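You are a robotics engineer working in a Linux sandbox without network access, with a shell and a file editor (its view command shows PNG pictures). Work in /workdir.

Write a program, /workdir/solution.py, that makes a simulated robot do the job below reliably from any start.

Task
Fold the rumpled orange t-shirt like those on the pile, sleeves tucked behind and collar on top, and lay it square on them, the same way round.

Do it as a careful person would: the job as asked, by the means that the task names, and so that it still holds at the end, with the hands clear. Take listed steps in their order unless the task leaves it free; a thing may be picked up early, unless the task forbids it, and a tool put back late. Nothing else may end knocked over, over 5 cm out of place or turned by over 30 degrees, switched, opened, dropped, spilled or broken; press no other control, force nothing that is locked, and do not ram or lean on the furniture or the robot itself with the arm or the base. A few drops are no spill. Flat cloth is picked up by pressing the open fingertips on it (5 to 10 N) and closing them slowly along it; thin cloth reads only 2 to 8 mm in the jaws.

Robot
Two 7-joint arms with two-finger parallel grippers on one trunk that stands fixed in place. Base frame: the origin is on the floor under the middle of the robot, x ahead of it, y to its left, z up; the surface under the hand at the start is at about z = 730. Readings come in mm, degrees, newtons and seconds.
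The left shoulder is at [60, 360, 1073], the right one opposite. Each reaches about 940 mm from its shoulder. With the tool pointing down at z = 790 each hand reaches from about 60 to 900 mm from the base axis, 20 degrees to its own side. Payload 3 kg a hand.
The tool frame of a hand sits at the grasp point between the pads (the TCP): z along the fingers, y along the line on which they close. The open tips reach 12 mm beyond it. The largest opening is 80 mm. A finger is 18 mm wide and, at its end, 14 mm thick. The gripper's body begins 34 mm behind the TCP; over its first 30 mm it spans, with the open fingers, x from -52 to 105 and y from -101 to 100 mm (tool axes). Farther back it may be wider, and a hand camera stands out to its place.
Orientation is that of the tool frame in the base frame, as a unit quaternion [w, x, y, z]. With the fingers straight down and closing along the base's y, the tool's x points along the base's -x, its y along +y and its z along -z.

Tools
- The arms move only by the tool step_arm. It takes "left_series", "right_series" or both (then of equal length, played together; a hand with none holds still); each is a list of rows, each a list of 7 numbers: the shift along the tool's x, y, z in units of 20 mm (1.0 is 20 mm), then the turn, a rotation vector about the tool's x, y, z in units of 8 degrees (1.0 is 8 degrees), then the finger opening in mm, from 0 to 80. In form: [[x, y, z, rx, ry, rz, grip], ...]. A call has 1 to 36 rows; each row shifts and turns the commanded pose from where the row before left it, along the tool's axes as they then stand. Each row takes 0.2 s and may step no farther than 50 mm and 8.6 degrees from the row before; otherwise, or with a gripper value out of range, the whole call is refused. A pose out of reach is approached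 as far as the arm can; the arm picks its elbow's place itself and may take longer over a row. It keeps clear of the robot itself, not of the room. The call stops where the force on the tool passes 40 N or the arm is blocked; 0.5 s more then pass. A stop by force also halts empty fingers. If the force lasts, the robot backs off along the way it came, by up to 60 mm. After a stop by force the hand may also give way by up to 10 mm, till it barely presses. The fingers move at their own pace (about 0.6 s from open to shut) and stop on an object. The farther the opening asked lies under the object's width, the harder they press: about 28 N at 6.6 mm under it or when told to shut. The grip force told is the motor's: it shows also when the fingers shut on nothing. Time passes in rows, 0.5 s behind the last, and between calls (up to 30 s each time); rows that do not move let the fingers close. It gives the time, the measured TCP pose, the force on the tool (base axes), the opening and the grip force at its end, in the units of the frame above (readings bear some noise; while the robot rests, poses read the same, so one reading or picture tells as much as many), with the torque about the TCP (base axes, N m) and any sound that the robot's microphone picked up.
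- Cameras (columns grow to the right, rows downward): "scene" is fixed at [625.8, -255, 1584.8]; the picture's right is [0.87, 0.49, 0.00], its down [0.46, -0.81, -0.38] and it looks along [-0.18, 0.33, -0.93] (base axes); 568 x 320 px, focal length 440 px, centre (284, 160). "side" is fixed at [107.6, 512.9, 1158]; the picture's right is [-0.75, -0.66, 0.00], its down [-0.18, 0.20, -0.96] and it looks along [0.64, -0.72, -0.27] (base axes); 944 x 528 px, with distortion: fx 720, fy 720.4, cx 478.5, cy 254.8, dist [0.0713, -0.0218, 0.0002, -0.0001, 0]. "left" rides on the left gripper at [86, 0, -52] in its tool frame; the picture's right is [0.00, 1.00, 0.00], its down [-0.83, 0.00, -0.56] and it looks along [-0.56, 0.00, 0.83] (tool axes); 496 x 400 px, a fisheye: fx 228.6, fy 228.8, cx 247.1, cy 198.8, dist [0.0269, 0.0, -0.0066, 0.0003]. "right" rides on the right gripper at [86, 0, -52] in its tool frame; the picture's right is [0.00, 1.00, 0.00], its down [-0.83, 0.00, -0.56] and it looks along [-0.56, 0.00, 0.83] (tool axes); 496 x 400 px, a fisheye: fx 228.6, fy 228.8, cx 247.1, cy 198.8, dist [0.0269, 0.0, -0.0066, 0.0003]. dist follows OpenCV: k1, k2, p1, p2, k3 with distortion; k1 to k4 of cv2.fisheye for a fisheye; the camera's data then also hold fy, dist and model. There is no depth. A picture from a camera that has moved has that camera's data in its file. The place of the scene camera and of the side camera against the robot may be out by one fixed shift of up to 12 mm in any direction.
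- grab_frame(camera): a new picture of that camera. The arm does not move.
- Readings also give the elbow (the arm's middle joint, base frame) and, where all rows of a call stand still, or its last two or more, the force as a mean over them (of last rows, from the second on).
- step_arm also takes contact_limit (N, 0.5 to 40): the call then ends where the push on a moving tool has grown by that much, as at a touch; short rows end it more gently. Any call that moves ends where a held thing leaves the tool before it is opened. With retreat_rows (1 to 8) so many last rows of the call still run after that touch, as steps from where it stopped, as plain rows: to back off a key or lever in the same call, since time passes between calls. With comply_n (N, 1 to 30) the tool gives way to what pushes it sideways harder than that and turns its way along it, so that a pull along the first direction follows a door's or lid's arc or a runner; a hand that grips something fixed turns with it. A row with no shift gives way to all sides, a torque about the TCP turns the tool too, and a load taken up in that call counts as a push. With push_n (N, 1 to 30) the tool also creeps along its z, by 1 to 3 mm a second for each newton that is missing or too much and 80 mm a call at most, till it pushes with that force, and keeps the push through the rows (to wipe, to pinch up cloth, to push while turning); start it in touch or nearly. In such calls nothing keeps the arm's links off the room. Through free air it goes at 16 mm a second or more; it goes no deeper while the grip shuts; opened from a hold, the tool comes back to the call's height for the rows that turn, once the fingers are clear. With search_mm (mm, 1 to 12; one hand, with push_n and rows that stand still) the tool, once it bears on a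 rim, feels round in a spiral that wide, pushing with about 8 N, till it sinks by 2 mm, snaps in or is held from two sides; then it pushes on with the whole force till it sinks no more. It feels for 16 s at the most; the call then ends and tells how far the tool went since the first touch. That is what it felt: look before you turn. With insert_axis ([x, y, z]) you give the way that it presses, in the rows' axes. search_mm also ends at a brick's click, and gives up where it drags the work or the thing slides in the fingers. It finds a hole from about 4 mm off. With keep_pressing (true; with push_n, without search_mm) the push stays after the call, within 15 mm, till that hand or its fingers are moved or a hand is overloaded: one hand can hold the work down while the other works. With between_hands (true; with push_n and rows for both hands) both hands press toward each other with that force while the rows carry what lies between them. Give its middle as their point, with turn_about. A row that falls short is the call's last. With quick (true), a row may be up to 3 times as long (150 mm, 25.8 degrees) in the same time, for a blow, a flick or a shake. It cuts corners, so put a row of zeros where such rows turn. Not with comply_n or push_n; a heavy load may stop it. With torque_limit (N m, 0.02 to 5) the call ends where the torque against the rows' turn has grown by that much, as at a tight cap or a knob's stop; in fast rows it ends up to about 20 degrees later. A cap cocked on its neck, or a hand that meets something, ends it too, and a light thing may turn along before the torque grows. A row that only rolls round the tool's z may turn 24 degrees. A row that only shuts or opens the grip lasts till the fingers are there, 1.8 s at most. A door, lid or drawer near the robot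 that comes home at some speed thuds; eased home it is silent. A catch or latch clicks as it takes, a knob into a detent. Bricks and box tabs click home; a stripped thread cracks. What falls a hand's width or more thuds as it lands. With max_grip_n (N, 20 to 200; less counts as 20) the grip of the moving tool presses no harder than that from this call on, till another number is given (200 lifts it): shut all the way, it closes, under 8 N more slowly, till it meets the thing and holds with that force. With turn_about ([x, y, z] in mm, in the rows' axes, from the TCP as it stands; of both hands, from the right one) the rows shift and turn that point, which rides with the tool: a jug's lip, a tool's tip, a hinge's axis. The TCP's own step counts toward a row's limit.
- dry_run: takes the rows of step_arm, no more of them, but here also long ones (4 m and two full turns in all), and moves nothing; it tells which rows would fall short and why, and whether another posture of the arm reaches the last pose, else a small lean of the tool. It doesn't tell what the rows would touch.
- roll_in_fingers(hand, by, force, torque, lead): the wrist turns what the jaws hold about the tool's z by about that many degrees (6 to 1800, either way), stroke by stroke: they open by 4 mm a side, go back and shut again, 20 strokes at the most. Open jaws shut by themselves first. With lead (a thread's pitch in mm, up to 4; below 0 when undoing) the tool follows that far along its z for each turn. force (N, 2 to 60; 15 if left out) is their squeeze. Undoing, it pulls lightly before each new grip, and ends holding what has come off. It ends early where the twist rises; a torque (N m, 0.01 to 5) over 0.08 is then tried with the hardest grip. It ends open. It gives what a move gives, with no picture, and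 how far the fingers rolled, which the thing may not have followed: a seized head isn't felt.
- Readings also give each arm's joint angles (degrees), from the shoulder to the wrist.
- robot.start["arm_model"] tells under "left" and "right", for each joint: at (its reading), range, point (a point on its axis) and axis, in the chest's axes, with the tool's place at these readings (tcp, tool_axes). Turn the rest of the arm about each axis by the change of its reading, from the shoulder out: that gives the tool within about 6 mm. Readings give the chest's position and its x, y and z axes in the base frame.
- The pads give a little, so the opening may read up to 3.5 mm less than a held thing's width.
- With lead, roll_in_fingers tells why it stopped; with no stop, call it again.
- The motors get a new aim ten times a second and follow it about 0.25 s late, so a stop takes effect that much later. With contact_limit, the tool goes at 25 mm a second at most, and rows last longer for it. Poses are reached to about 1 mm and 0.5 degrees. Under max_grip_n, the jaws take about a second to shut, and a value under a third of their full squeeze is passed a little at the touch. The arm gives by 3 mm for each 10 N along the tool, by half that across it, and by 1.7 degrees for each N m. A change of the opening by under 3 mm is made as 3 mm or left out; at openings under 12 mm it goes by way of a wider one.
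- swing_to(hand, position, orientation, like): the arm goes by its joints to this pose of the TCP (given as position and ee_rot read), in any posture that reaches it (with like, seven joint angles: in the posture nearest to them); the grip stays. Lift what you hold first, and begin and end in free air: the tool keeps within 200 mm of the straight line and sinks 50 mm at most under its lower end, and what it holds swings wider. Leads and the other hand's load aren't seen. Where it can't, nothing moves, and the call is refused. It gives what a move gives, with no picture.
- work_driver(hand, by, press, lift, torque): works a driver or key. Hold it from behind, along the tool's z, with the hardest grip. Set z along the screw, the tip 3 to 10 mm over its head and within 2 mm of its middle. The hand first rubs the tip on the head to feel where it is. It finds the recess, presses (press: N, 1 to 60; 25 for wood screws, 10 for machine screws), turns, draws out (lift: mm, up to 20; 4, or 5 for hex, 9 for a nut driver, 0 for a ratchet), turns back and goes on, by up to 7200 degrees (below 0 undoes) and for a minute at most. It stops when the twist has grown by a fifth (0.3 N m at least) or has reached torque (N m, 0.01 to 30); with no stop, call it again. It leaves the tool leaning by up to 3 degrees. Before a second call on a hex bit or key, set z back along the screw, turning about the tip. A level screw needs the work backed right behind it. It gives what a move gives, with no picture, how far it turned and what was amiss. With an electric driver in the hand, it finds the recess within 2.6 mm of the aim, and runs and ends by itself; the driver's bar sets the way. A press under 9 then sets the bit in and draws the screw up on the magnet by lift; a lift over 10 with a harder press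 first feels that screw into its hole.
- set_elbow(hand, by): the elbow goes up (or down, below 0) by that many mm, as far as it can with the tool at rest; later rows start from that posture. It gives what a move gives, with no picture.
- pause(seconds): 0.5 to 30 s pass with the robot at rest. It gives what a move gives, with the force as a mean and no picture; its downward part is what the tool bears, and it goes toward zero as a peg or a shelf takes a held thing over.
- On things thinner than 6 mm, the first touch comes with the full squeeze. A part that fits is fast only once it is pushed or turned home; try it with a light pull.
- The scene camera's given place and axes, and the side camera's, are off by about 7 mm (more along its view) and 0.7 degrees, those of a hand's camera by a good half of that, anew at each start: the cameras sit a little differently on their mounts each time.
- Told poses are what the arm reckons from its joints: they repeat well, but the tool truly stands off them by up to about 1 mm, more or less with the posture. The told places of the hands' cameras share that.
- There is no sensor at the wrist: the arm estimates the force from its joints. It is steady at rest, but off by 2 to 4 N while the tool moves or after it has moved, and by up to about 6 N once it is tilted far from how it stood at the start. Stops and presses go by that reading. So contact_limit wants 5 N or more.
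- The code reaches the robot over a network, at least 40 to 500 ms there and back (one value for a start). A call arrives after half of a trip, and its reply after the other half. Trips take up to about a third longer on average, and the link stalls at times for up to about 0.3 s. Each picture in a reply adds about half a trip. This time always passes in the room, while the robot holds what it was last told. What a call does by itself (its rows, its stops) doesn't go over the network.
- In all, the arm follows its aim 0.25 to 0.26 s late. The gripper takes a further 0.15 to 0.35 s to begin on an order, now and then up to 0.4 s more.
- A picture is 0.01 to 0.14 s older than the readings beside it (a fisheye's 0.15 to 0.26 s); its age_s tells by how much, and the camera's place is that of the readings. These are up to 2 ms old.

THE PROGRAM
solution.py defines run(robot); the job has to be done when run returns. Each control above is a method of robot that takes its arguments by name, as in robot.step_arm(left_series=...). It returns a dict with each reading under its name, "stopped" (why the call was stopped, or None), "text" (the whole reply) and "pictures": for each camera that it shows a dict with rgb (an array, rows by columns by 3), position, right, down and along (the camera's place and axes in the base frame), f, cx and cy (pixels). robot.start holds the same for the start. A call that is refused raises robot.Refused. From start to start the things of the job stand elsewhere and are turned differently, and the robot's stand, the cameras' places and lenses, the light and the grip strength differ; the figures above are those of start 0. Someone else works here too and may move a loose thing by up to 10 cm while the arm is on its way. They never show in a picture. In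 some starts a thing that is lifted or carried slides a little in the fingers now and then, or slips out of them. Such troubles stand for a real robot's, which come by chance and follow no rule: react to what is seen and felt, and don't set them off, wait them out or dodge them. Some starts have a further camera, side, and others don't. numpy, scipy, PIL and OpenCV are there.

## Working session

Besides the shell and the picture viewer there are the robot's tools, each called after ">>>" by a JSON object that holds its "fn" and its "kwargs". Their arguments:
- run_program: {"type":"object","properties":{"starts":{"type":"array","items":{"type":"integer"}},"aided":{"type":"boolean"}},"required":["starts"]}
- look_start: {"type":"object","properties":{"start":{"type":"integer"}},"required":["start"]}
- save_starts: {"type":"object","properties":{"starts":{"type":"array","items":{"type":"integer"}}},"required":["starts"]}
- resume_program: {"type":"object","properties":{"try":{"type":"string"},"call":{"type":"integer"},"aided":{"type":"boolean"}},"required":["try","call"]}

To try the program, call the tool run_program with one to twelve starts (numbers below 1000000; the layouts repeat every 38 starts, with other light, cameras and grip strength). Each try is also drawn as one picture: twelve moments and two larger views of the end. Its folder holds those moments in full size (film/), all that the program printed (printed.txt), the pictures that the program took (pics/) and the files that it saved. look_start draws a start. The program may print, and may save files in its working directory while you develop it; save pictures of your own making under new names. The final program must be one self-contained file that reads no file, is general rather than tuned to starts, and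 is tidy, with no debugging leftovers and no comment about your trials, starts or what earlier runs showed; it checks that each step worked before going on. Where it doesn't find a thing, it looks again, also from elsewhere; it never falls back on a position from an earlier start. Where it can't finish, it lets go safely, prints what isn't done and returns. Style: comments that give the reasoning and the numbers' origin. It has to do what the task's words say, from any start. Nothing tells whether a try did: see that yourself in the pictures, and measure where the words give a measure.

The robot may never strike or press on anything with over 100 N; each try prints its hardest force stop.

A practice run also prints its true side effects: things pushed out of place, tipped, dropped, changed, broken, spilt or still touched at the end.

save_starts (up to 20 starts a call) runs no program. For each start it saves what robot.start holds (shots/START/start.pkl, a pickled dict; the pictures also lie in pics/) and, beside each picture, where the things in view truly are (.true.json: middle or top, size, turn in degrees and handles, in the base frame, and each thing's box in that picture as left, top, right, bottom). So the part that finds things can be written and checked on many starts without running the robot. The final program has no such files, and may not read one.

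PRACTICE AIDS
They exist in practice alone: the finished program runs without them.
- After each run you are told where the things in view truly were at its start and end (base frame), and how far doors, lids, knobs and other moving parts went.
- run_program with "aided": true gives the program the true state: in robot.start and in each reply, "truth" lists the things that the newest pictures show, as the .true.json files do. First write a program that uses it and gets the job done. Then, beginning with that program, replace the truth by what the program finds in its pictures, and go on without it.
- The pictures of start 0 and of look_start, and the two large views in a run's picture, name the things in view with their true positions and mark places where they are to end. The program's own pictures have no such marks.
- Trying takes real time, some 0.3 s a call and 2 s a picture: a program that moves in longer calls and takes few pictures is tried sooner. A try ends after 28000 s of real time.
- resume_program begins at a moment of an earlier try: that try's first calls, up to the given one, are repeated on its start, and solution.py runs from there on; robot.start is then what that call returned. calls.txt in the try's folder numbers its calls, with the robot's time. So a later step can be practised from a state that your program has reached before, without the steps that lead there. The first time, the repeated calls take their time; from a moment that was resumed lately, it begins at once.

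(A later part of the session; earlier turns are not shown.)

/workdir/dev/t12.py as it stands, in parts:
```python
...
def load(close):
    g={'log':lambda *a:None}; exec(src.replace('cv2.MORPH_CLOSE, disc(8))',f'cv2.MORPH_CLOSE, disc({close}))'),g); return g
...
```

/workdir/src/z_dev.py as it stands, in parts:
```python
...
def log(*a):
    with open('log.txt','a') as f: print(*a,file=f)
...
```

View /workdir/view/a.jpg

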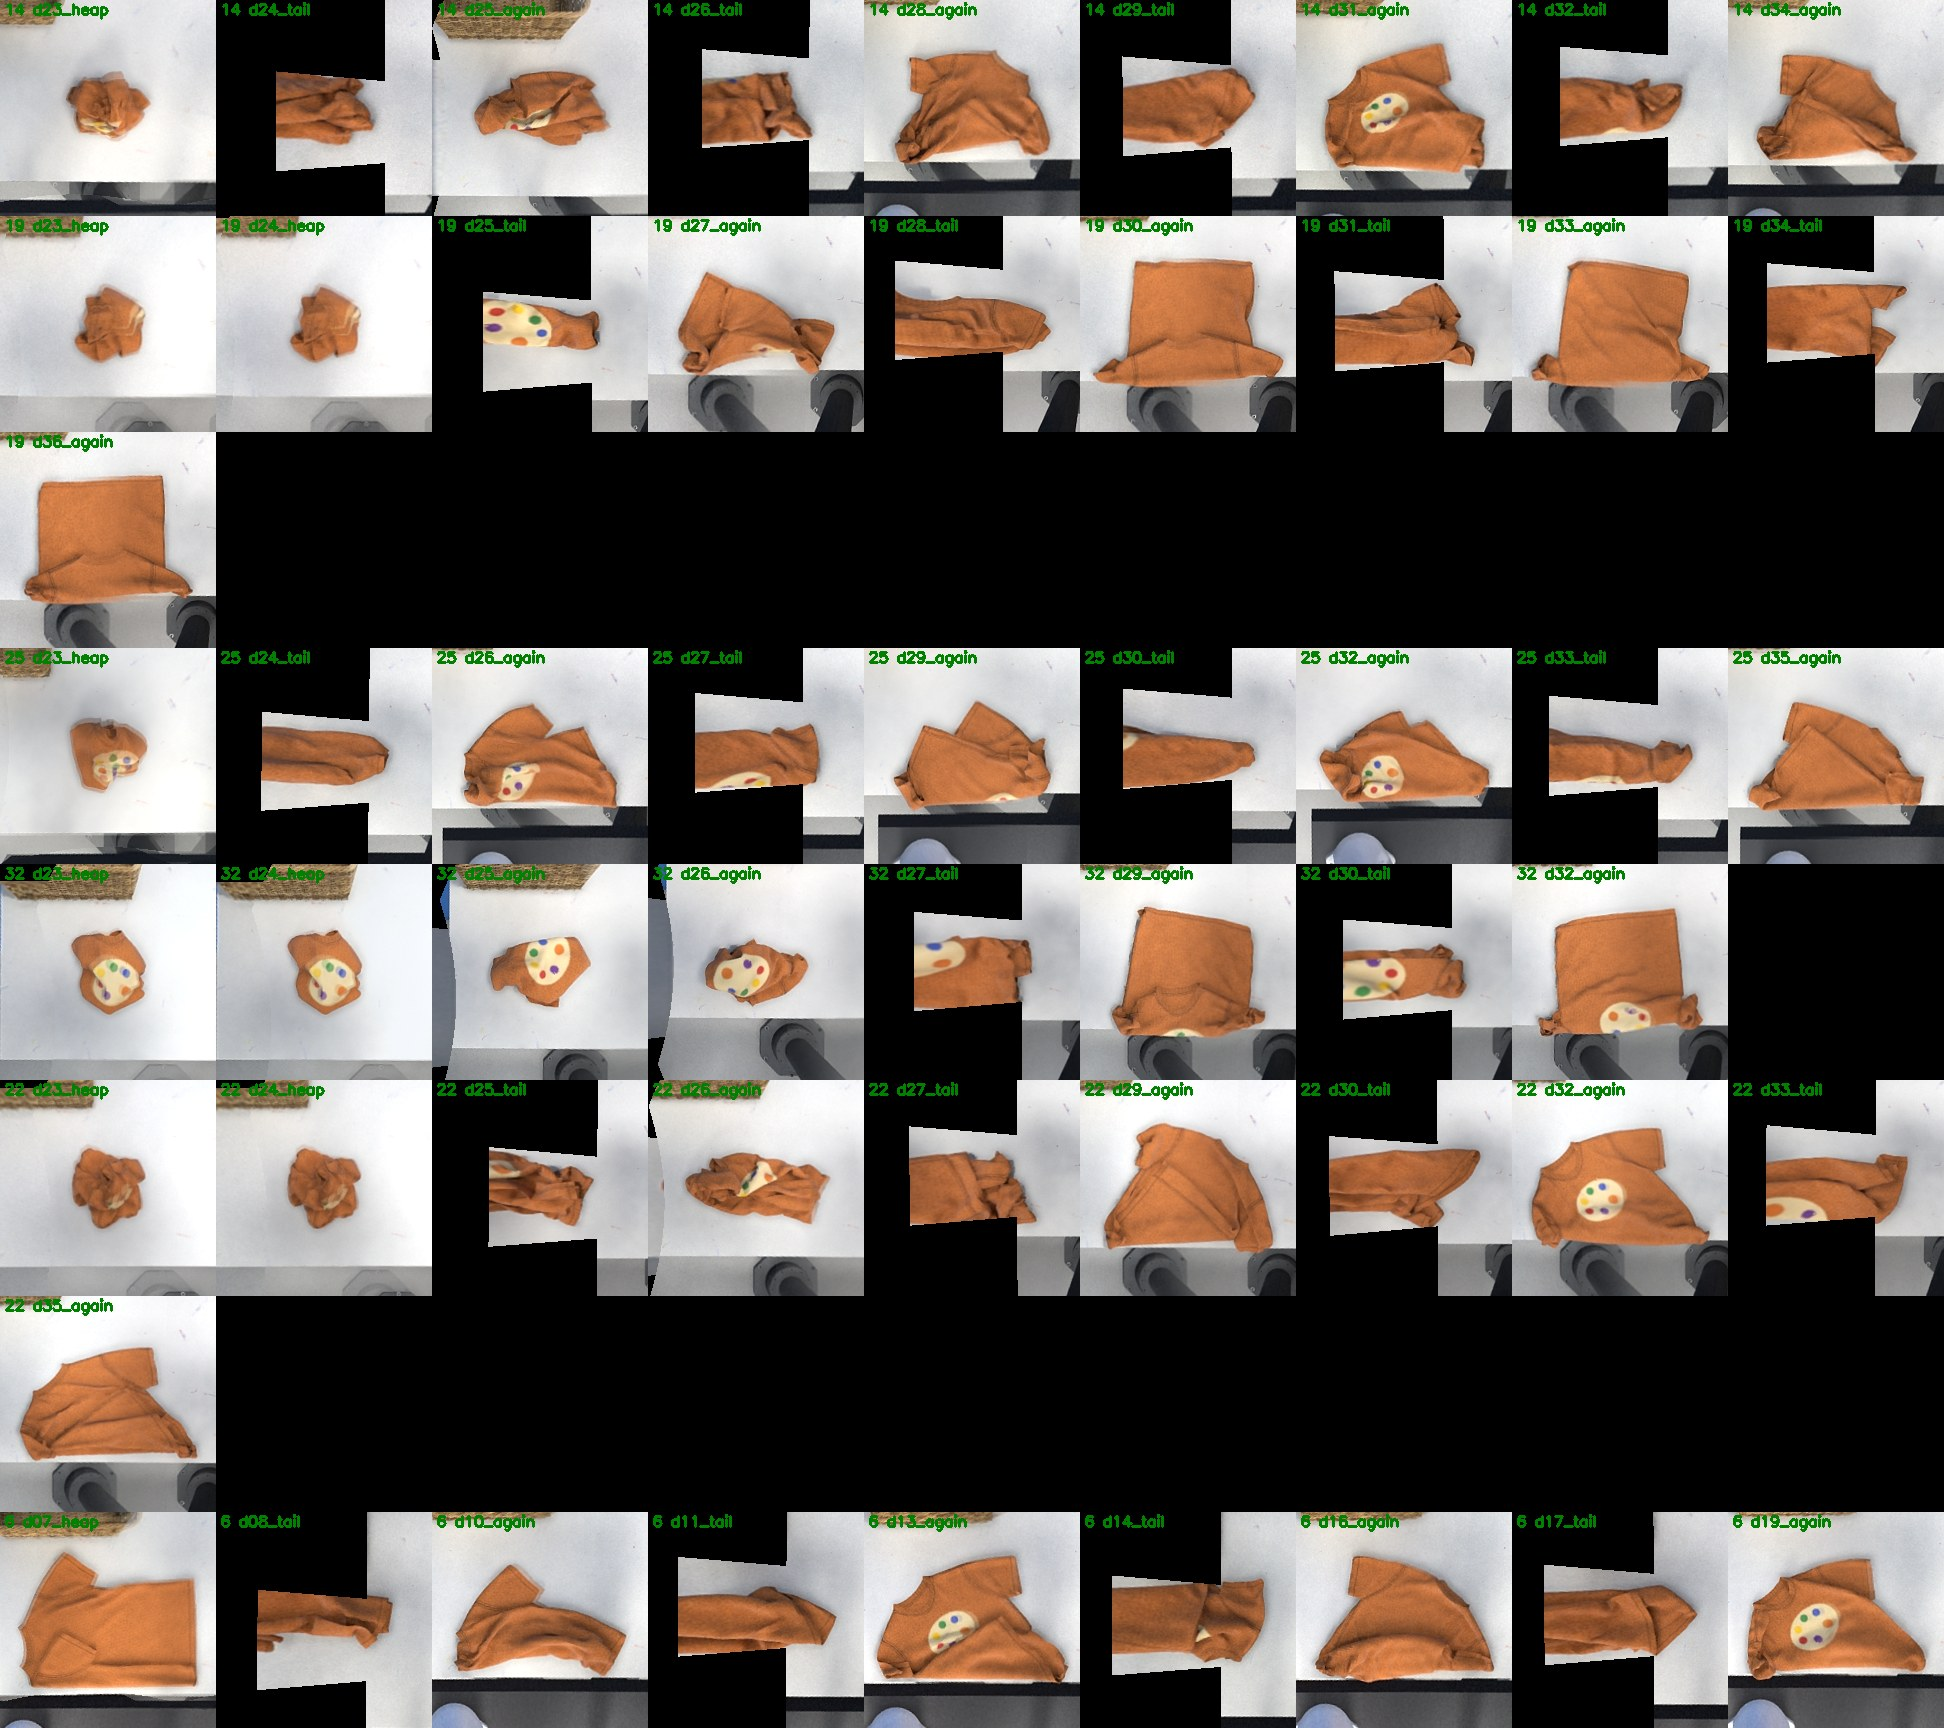

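```bash
cd /workdir; python3 - <<'E'
import glob,json,re,numpy as np
for n in range(38):
    b=None
    for f in glob.glob(f'shots/{n}/pics/*.true.json')+glob.glob(f'shots/{n}/*.true.json'):
        j=json.load(open(f)); j=j if isinstance(j,list) else j.get('things',j)
        for t in j:
            if 'basket' in t['name']: b=t
    nears=[]
    for f in glob.glob(f'runs/02[3-8]_start{n}/log.txt'):
        m=re.search(r'^near (\S+) pile.*yc (\d+)',open(f).read(),re.M)
        if m: nears.append((float(m.group(1)),int(m.group(2))))
    print(n,{k:v for k,v in (b or {}).items() if k in('centre','size','yaw')},nears[-1:], (b['centre'][0]-min(b['size'][:2])/2-nears[-1][0]) if b and nears else '')
E
grep -hE '^(near|far left)' runs/028_start6/log.txt runs/027_start6/log.txt runs/028_start14/log.txt runs/028_start25/log.txt runs/028_start32/log.txt; for s in 0 6 11 14 32 25 22 30 33 5 12 19; do grep -m1 '^near' runs/028_start$s/log.txt | cut -c1-10 | tr '\n' ' '; grep -A4 'PERFORM fold_far' runs/028_start$s/log.txt | sed -n 2,3p | sed 's/.*| l \(\[[^]]*\]\) \(F\[[^]]*\]\).*/\1 \2/' | tr '\n' ' '; echo; done
```

```text
0 {} [(337.0, 136)] 
1 {} [] 
2 {} [] 
3 {'centre': [845.0, 360.0, 795.0], 'size': [360.0, 250.0, 130.0], 'yaw': -90.0} [(285.0, 130)] 435.0
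4 {} [] 
5 {} [(387.0, 154)] 
6 {} [(189.0, 130)] 
7 {} [] 
8 {'centre': [845.0, 510.0, 795.0], 'size': [360.0, 250.0, 130.0], 'yaw': -90.0} [] 
9 {} [(335.0, 135)] 
10 {'centre': [745.0, 560.0, 795.0], 'size': [360.0, 250.0, 130.0], 'yaw': -90.0} [] 
11 {} [(487.0, 191)] 
12 {} [(333.0, 134)] 
13 {} [(335.0, 135)] 
14 {'centre': [795.0, 410.0, 795.0], 'size': [360.0, 250.0, 130.0], 'yaw': -90.0} [(235.0, 130)] 435.0
15 {} [(335.0, 135)] 
16 {} [(385.0, 154)] 
17 {'centre': [745.0, 460.0, 795.0], 'size': [360.0, 250.0, 130.0], 'yaw': -90.0} [(191.0, 130)] 429.0
18 {} [(239.0, 130)] 
19 {} [(391.0, 156)] 
20 {} [(389.0, 155)] 
21 {} [(435.0, 172)] 
22 {} [(385.0, 162)] 
23 {} [(285.0, 130)] 
24 {} [(289.0, 130)] 
25 {} [(235.0, 219)] 
26 {} [] 
27 {'centre': [845.0, 460.0, 795.0], 'size': [360.0, 250.0, 130.0], 'yaw': -90.0} [] 
28 {} [(193.0, 248)] 
29 {'centre': [795.0, 410.0, 795.0], 'size': [360.0, 250.0, 130.0], 'yaw': -90.0} [(241.0, 130)] 429.0
30 {} [(385.0, 154)] 
31 {} [(343.0, 138)] 
32 {} [(387.0, 154)] 
33 {} [(389.0, 155)] 
34 {} [(381.0, 152)] 
35 {} [] 
36 {} [] 
37 {} [(337.0, 136)] 
near 189.0 pile [ 479. -542.] 9.7 yc 130 xn 237.0
far left 137 362 140
near 189.0 pile [ 479. -542.] 9.6 yc 130 xn 237.0
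near 189.0 pile [ 483. -542.] 10.1 yc 130 xn 237.0
far left 124 341 154
near 189.0 pile [ 485. -400.] 3.9 yc 130 xn 237.0
near 237.0 pile [ 486. -421.] -8.0 yc 130 xn 285.0
far left 113 337 165
near 237.0 pile [ 495. -452.] -7.6 yc 130 xn 285.0
near 237.0 pile [ 488. -420.] -8.1 yc 130 xn 285.0
near 235.0 pile [ 463. -271.] -28.7 yc 221 xn 283.0
far left 120 354 148
near 235.0 pile [ 487. -297.] -27.1 yc 193 xn 283.0
near 235.0 pile [ 501. -283.] -25.3 yc 205 xn 283.0
near 387.0 pile [ 719. -434.] -27.6 yc 154 xn 417.0
far left 139 362 140
near 387.0 pile [ 622. -197.] -29.9 yc 296 xn 417.0
near 387.0 pile [ 618. -188.] -23.9 yc 299 xn 417.0
near 387.0 pile [ 711. -430.] -27.4 yc 154 xn 417.0
near 337.0 [727,222,794] F[0,0,0] [728,221,748] F[-1,0,0] 
near 189.0 [589,242,803] F[-1,2,21] [592,242,802] F[2,-2,3] 
near 487.0 [872,278,793] F[-1,0,0] [872,280,749] F[-1,1,3] 
near 237.0 [610,258,793] F[1,2,1] [610,258,748] F[1,1,2] 
near 387.0 [778,257,793] F[-2,2,-1] [778,257,748] F[-1,2,0] 
near 235.0 [620,344,793] F[-2,2,2] [620,344,749] F[-1,1,2] 
near 385.0 [767,271,793] F[0,1,-1] [766,271,748] F[0,0,0] 
near 385.0 [761,228,792] F[-1,1,1] [761,227,749] F[-1,0,1] 
near 389.0 [774,260,793] F[0,-1,0] [774,260,749] F[-1,-3,-1] 
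near 387.0 [764,257,794] F[1,0,0] [764,257,748] F[2,-1,0] 
near 333.0 [713,249,792] F[-1,1,-2] [714,249,748] F[-1,0,-2] 
near 391.0 [780,260,794] F[0,1,0] [780,259,748] F[1,0,0] 
```

```bash
cd /workdir; cat > dev/neck.py <<'E'
"true neck and corners in each measured strip and packet frame (across: + is the near side), and at the end (+ is left)"
import sys,glob,re,numpy as np
def way(a): return np.array([np.cos(np.radians(a)),np.sin(np.radians(a))])
for d in sorted(glob.glob(f'/workdir/runs/{sys.argv[1]}_start*'),key=lambda d:int(d.split('start')[1])):
    out=[];last=None;n=0;P=None
    for l in open(d+'/log.txt'):
        if ' pic ' in l:
            if 'own_corners' in l: last=l
            if ' P[' in l: P=re.findall(r'P(\[[-\d,]+\])(-?\d+)',l)[0]
        g=lambda k:np.array(eval(re.search(r'\b'+k+r'=(\S+)',last).group(1)),float)
        if l.startswith('lie') and l.strip().endswith('True'): span=re.search(r'span (\[.*\])',l).group(1).replace('.','').replace('  ',' ')
        if l.startswith('variant far'): out.append(l.split()[2]+' '+span)
        if l.startswith('folded'):
            n+=1
            if n==2: continue
            m=re.match(r'folded \[\s*(\S+)\s+(\S+)\] (\S+) length (\d+)',l); o=np.array([float(m[1]),float(m[2])]); a=float(m[3])
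            f=lambda p:np.column_stack([(np.atleast_2d(p)[:,:2]-o)@way(a),(np.atleast_2d(p)[:,:2]-o)@way(a+90)]).round().astype(int)
            c=f(g('own_corners')); c=np.vstack([c[:2][np.argsort(c[:2,1])],c[2:]])
            out.append(f"| {a:5.1f} L{m[4]} neck {str(f(g('neck'))[0].tolist()):11s} hem {str(c[:2].tolist()).replace(' ',''):23s}")
        if l.startswith('variant carry'): out.append('skew '+l.split()[-1])
        if l.startswith('stack'):
            out.append(f"| end {(g('neck')[:2]-eval(P[0]))@way(float(P[1])+90):.0f}"); break
    print('%2s'%d.split('start')[1],*out)
E
python3 dev/neck.py 028; python3 dev/neck.py 027;  python3 dev/sheet.py 028 0,5,11,19,22,25,30,32 'd\d\d_(strip|packet)' 6 260 0.6
```

```text
 0 W [113 99 85] |  88.6 L482 neck [227, -5]   hem [[-239,-79],[-226,52]]  |  85.9 L254 neck [112, -8]   hem [[100,-82],[82,59]]     skew -8 | end 9
 5 H [95 88 92] |  88.3 L471 neck [223, 0]    hem [[-235,-75],[-241,56]]  |  88.3 L242 neck [105, -5]   hem [[105,-65],[99,75]]     skew -5 | end 27
 6 H [103 105 107]
11 W [120 99 109] |  88.5 L466 neck [233, -15]  hem [[-230,-66],[-221,79]]  |  81.7 L231 neck [111, -12]  hem [[109,-64],[98,84]]     skew -3 | end 26
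12 W [101 99 100] |  91.0 L483 neck [234, -10]  hem [[-233,-57],[-228,60]]  |  92.1 L240 neck [112, -9]   hem [[111,-66],[96,57]]     skew 0 | end 8
14 H [96 79 96] |  92.5 L473 neck [231, -4]   hem [[-233,-65],[-231,59]]  |  96.2 L237 neck [109, -9]   hem [[99,-66],[115,54]]     skew -1 | end 3
19 H [112 103 96] |  92.8 L466 neck [228, -15]  hem [[-239,-59],[-222,78]]  | 103.2 L235 neck [102, -27]  hem [[115,-68],[104,85]]    skew 10 | end 36
22 W [102 96 92] |  90.4 L475 neck [228, -8]   hem [[-235,-77],[-232,42]]  |  88.0 L242 neck [108, -7]   hem [[112,-74],[108,49]]    skew -7 | end 22
25 H [100 97 90] |  93.3 L465 neck [228, -10]  hem [[-238,-75],[-231,46]]  |  97.3 L231 neck [101, -12]  hem [[112,-83],[111,40]]    skew 4 | end 13
30 H [106 94 69] |  87.9 L469 neck [228, -1]   hem [[-245,-96],[-221,25]]  |  80.3 L239 neck [110, 7]    hem [[90,-96],[106,43]]     skew -11 | end 3
32 W [115 105 98] |  90.9 L470 neck [227, -9]   hem [[-235,-56],[-231,55]]  |  90.2 L235 neck [108, -5]   hem [[117,-62],[104,58]]    skew -3 | end 14
33 W [98 96 98] |  90.2 L475 neck [224, 2]    hem [[-232,-60],[-235,51]]  |  87.7 L243 neck [99, 5]     hem [[112,-49],[102,61]]    skew -11 | end 3
 0 W [106 105 93] |  89.8 L485 neck [228, -5]   hem [[-236,-75],[-234,42]]  |  87.4 L251 neck [108, -7]   hem [[113,-67],[101,57]]    skew 0 | end -6
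 5 X [112 95 82] |  90.7 L475 neck [224, -9]   hem [[-246,-87],[-233,54]]  |  90.1 L247 neck [101, -11]  hem [[110,-55],[94,73]]     skew 0 | end 52
 6 Z1 [95 94 97] |  92.7 L478 neck [225, -1]   hem [[-226,-52],[-233,56]]  |  91.4 L253 neck [106, 2]    hem [[104,-41],[82,72]]     skew 1 | end -16
11 Z2 [112 96 98] |  87.6 L464 neck [228, -14]  hem [[-228,-64],[-222,53]]  Y [118 96 94] |  89.1 L464 neck [231, -16]  hem [[-230,-56],[-217,59]]  |  91.3 L231 neck [106, -26]  hem [[100,-58],[112,52]]    |  91.7 L237 neck [107, -28]  hem [[99,-62],[113,51]]     skew 1 | end 17
12 H [105 100 102] |  89.9 L481 neck [232, -6]   hem [[-231,-56],[-229,54]]  |  89.3 L245 neck [110, -6]   hem [[118,-55],[95,60]]     skew 1 | end -5
14 X [113 93 78] |  91.9 L473 neck [230, -9]   hem [[-242,-76],[-223,63]]  |  97.7 L238 neck [105, -23]  hem [[118,-64],[96,72]]     skew 1 | end 45
19 Y [113 108 100] |  94.8 L470 neck [230, -20]  hem [[-240,-56],[-227,74]]  | 103.9 L244 neck [108, -36]  hem [[103,-74],[95,71]]     skew 0 | end 33
22 W [103 95 88] |  90.2 L473 neck [228, -10]  hem [[-237,-82],[-230,37]]  |  89.5 L240 neck [105, -9]   hem [[114,-71],[102,54]]    skew 1 | end 15
25 Y [95 91 82] |  94.5 L467 neck [228, -8]   hem [[-242,-77],[-230,52]]  |  92.1 L234 neck [100, 6]    hem [[115,-88],[107,54]]    skew 1 | end 16
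30 Z1 [102 94 86] |  89.0 L465 neck [222, 0]    hem [[-229,-90],[-233,23]]  |  85.6 L238 neck [101, 4]    hem [[113,-81],[108,29]]    skew 0 | end 10
32 H [120 105 89] |  90.6 L468 neck [229, -9]   hem [[-223,-86],[-232,57]]  |  91.0 L241 neck [113, -12]  hem [[112,-55],[102,66]]    skew 0 | end 12
33 Z2 [113 106 101] |  88.6 L471 neck [225, -9]   hem [[-232,-59],[-234,48]]  |  87.4 L244 neck [105, -1]   hem [[104,-61],[98,56]]     skew 1 | end 1
```

View /workdir/view/a.jpg

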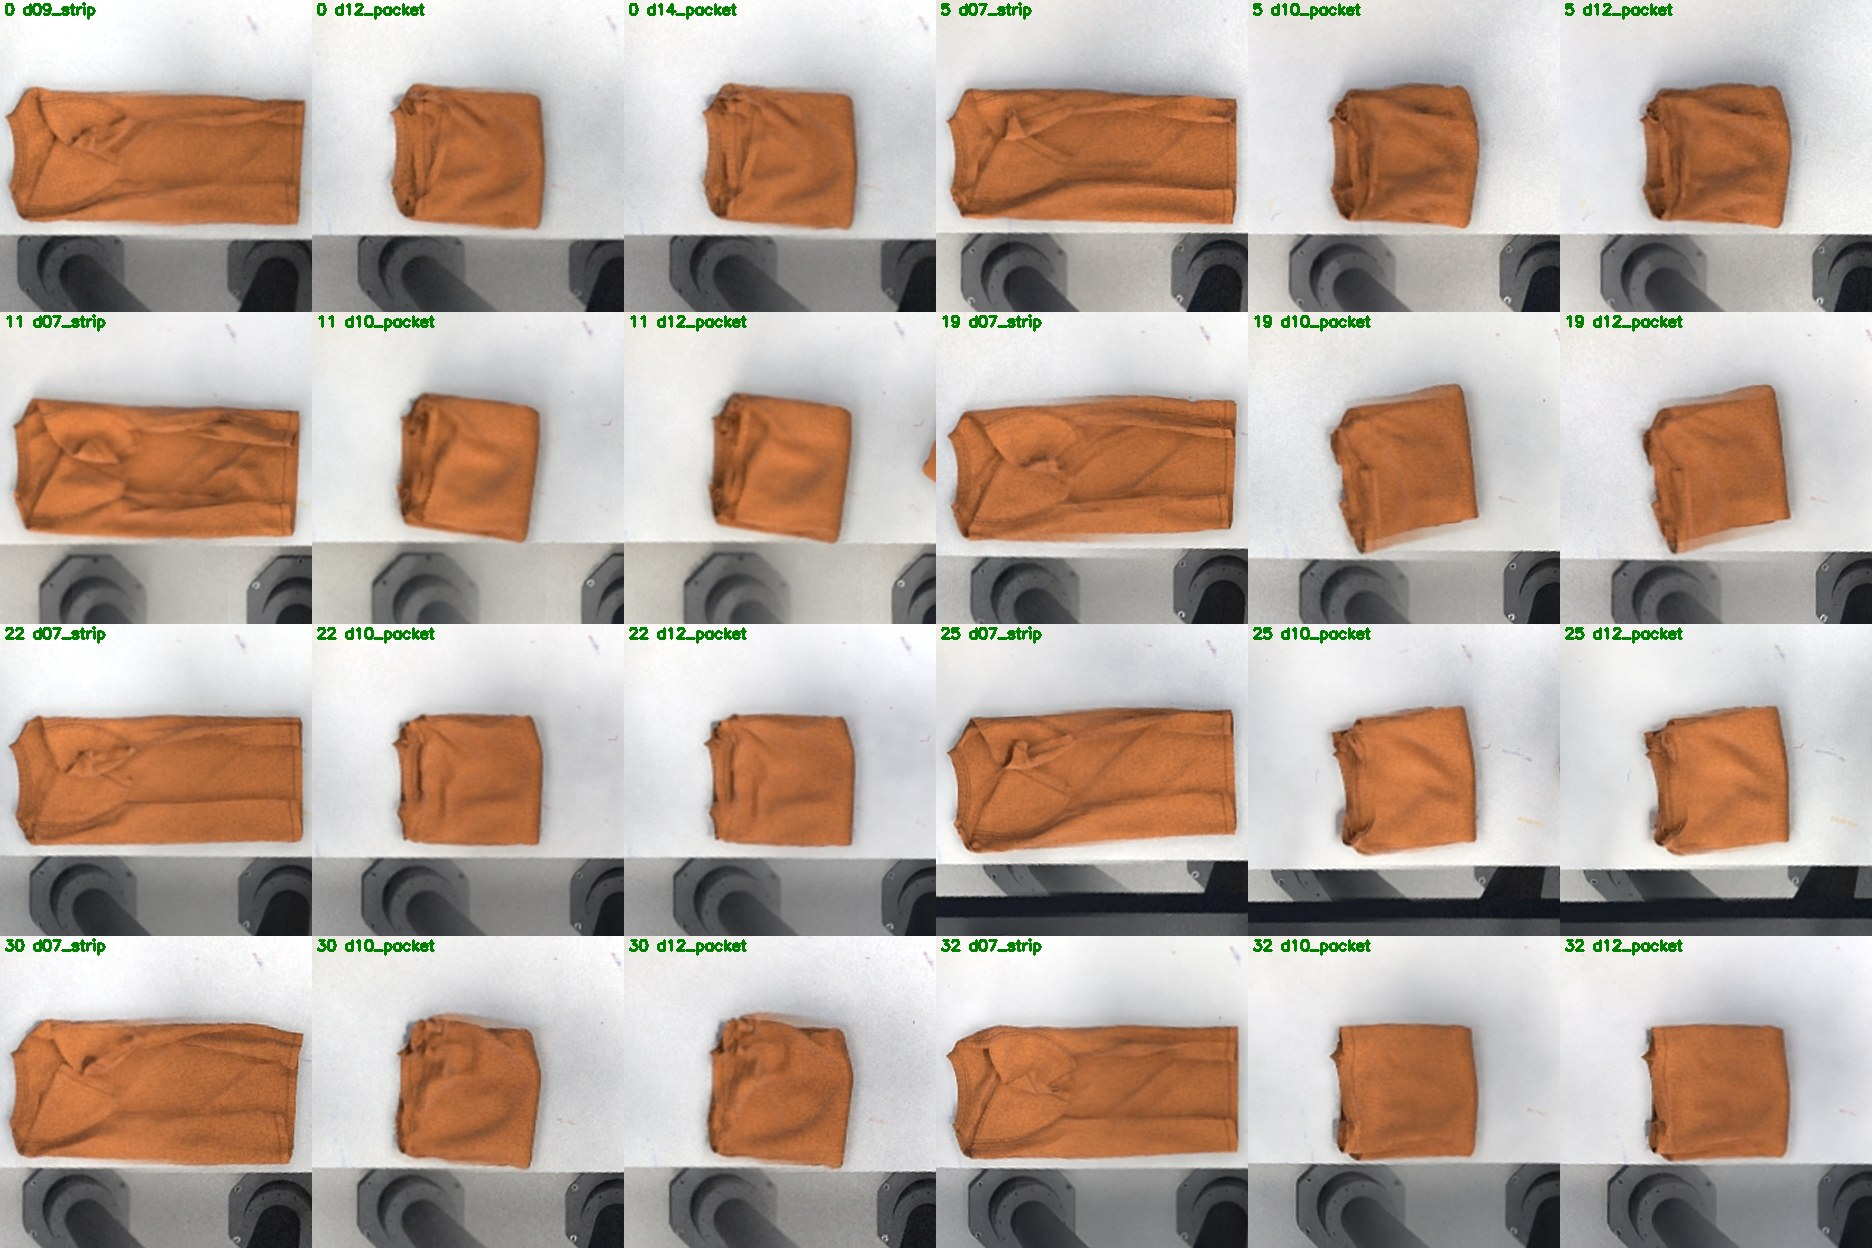

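```bash
cd /workdir; for s in 19 11 30 22 32; do echo == $s; sed -n '/^half collar/,/^folded/p' runs/028_start$s/log.txt | grep -vE 'dry|swin|abreast|PERFORM' | sed 's/q\[[^]]*\]//g; s/\[[0-9]*s t=[0-9.]*\]//; s/lies_open.*//; s/yaw=.*own_/own_/; s/size=[^ ]*//; s/F\[[^]]*\]//g' | cut -c1-170 | sed -n '1p;6,14p'; done; python3 dev/sheet.py 028 19,11,30,22 'd\d\d_(strip|hem|packet)' 4 260 0.8
```

```text
== 19
half collar [529. 345.] drawn 37 skew 7
#77  step 4 {'push_n': 7.0} | l [630,-68,747]  w5.8  | r [468,-60,747]  w7.1  
pinched {'left': 5.8, 'right': 7.1}
#78  step 18  | l [622,156,912]  w5.4  | r [456,146,900]  w3.7  
#79 pic left corners=[[673,100,761],[637,323,733],[440,309,748],[453,69,739]] top_z=928 own_corners=[[603,149,918],[463,146,898],[588,241,739],[565,191,775]] 
#80 pic right corners=[[673,100,761],[637,323,733],[440,309,748],[453,68,739]] top_z=928 own_corners=[[603,149,918],[463,145,898],[588,241,739],[565,191,775]] 
half seen -4
#81  step 12  | l [613,303,768]  w5.4  | r [450,281,769]  w3.7  
#82  step 1  | l [613,304,769]  w59.8  | r [450,281,768]  w60.5  
#83  step 6  | l [611,364,768]  w59.8  | r [447,341,768]  w60.5  
== 11
half collar [629. 376.] drawn 39 skew 1
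#77  step 4 {'push_n': 7.0} | l [698,-35,746]  w4.4  | r [542,-28,747]  w4.8  
pinched {'left': 4.4, 'right': 4.8}
#78  step 18  | l [705,180,907]  w4.2  | r [543,183,904]  w4.4  
#79 pic left corners=[[741,108,753],[744,334,739],[525,338,744],[522,125,740]] top_z=928 own_corners=[[693,178,907],[545,183,896],[664,274,740],[681,233,745]] 
#80 pic right corners=[[741,108,753],[744,334,739],[525,338,744],[522,125,740]] top_z=928 own_corners=[[693,178,907],[545,182,896],[664,274,740],[681,233,745]] 
half seen -14
#81  step 12  | l [707,312,767]  w4.2  | r [547,316,769]  w4.2  
#82  step 1  | l [708,312,768]  w60.2  | r [547,314,768]  w59.7  
#83  step 7  | l [709,372,768]  w60.2  | r [548,375,772]  w59.7  
== 30
half collar [532. 341.] drawn 30 skew 3
#80  step 4 {'push_n': 7.0} | l [599,-86,747]  w3.3  | r [433,-73,746]  w5.9  
pinched {'left': 3.3, 'right': 5.9}
#81  step 3  | l [600,-86,767]  w69.6  
#82  step 3  | l [602,-88,753]  w69.6  
#83  step 4 {'push_n': 7.0} | l [599,-87,746]  w5.0  
pinched {'left': 5.0}
#84  step 18  | l [609,144,910]  w4.3  | r [439,151,901]  w5.6  
#85 pic left corners=[[619,302,738],[424,319,740],[406,90,744],[620,50,769]] top_z=923 own_corners=[[626,140,897],[488,132,900],[563,252,745],[571,202,772]] 
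#86 pic right corners=[[619,302,738],[424,319,740],[406,90,744],[619,50,769]] top_z=923 own_corners=[[625,140,897],[488,132,900],[563,252,745],[571,202,772]] 
== 22
half collar [522. 341.] drawn 44 skew 1
#76  step 4 {'push_n': 7.0} | l [602,-71,749]  w9.0  | r [448,-70,747]  w6.1  
pinched {'left': 9.0, 'right': 6.1}
#77  step 18  | l [602,147,908]  w8.3  | r [444,146,906]  w6.1  
#78 pic left corners=[[633,76,756],[629,312,741],[430,312,741],[422,85,742]] top_z=924 own_corners=[[599,144,908],[473,132,904],[577,240,737],[577,225,756]] 
#79 pic right corners=[[634,76,756],[629,312,741],[430,312,741],[422,85,742]] top_z=924 own_corners=[[599,144,908],[474,132,904],[577,240,737],[577,225,756]] 
half seen -3
#80  step 12  | l [600,291,767]  w8.3  | r [444,288,768]  w5.8  
#81  step 1  | l [601,290,769]  w59.8  | r [444,288,768]  w60.5  
#82  step 6  | l [600,350,767]  w59.8  | r [444,349,768]  w60.5  
== 32
half collar [522. 343.] drawn 38 skew 2
#76  step 4 {'push_n': 7.0} | l [607,-71,748]  w8.7  | r [451,-69,747]  w6.4  
pinched {'left': 8.7, 'right': 6.4}
#77  step 18  | l [604,150,907]  w8.4  | r [446,146,905]  w6.4  
#78 pic left corners=[[621,68,752],[601,325,733],[408,304,745],[413,88,746]] top_z=922 own_corners=[[583,146,911],[466,145,904],[556,243,739],[551,209,751]] 
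half seen -7
#80  step 12  | l [602,290,768]  w8.1  | r [443,284,768]  w6.4  
#81  step 1  | l [603,289,767]  w60.6  | r [444,285,769]  w59.7  
#82  step 6  | l [601,350,768]  w60.6  | r [443,344,768]  w59.7  
#83  step 6  | l [603,498,950]  w60.6  | r [443,344,949]  w59.7  
```

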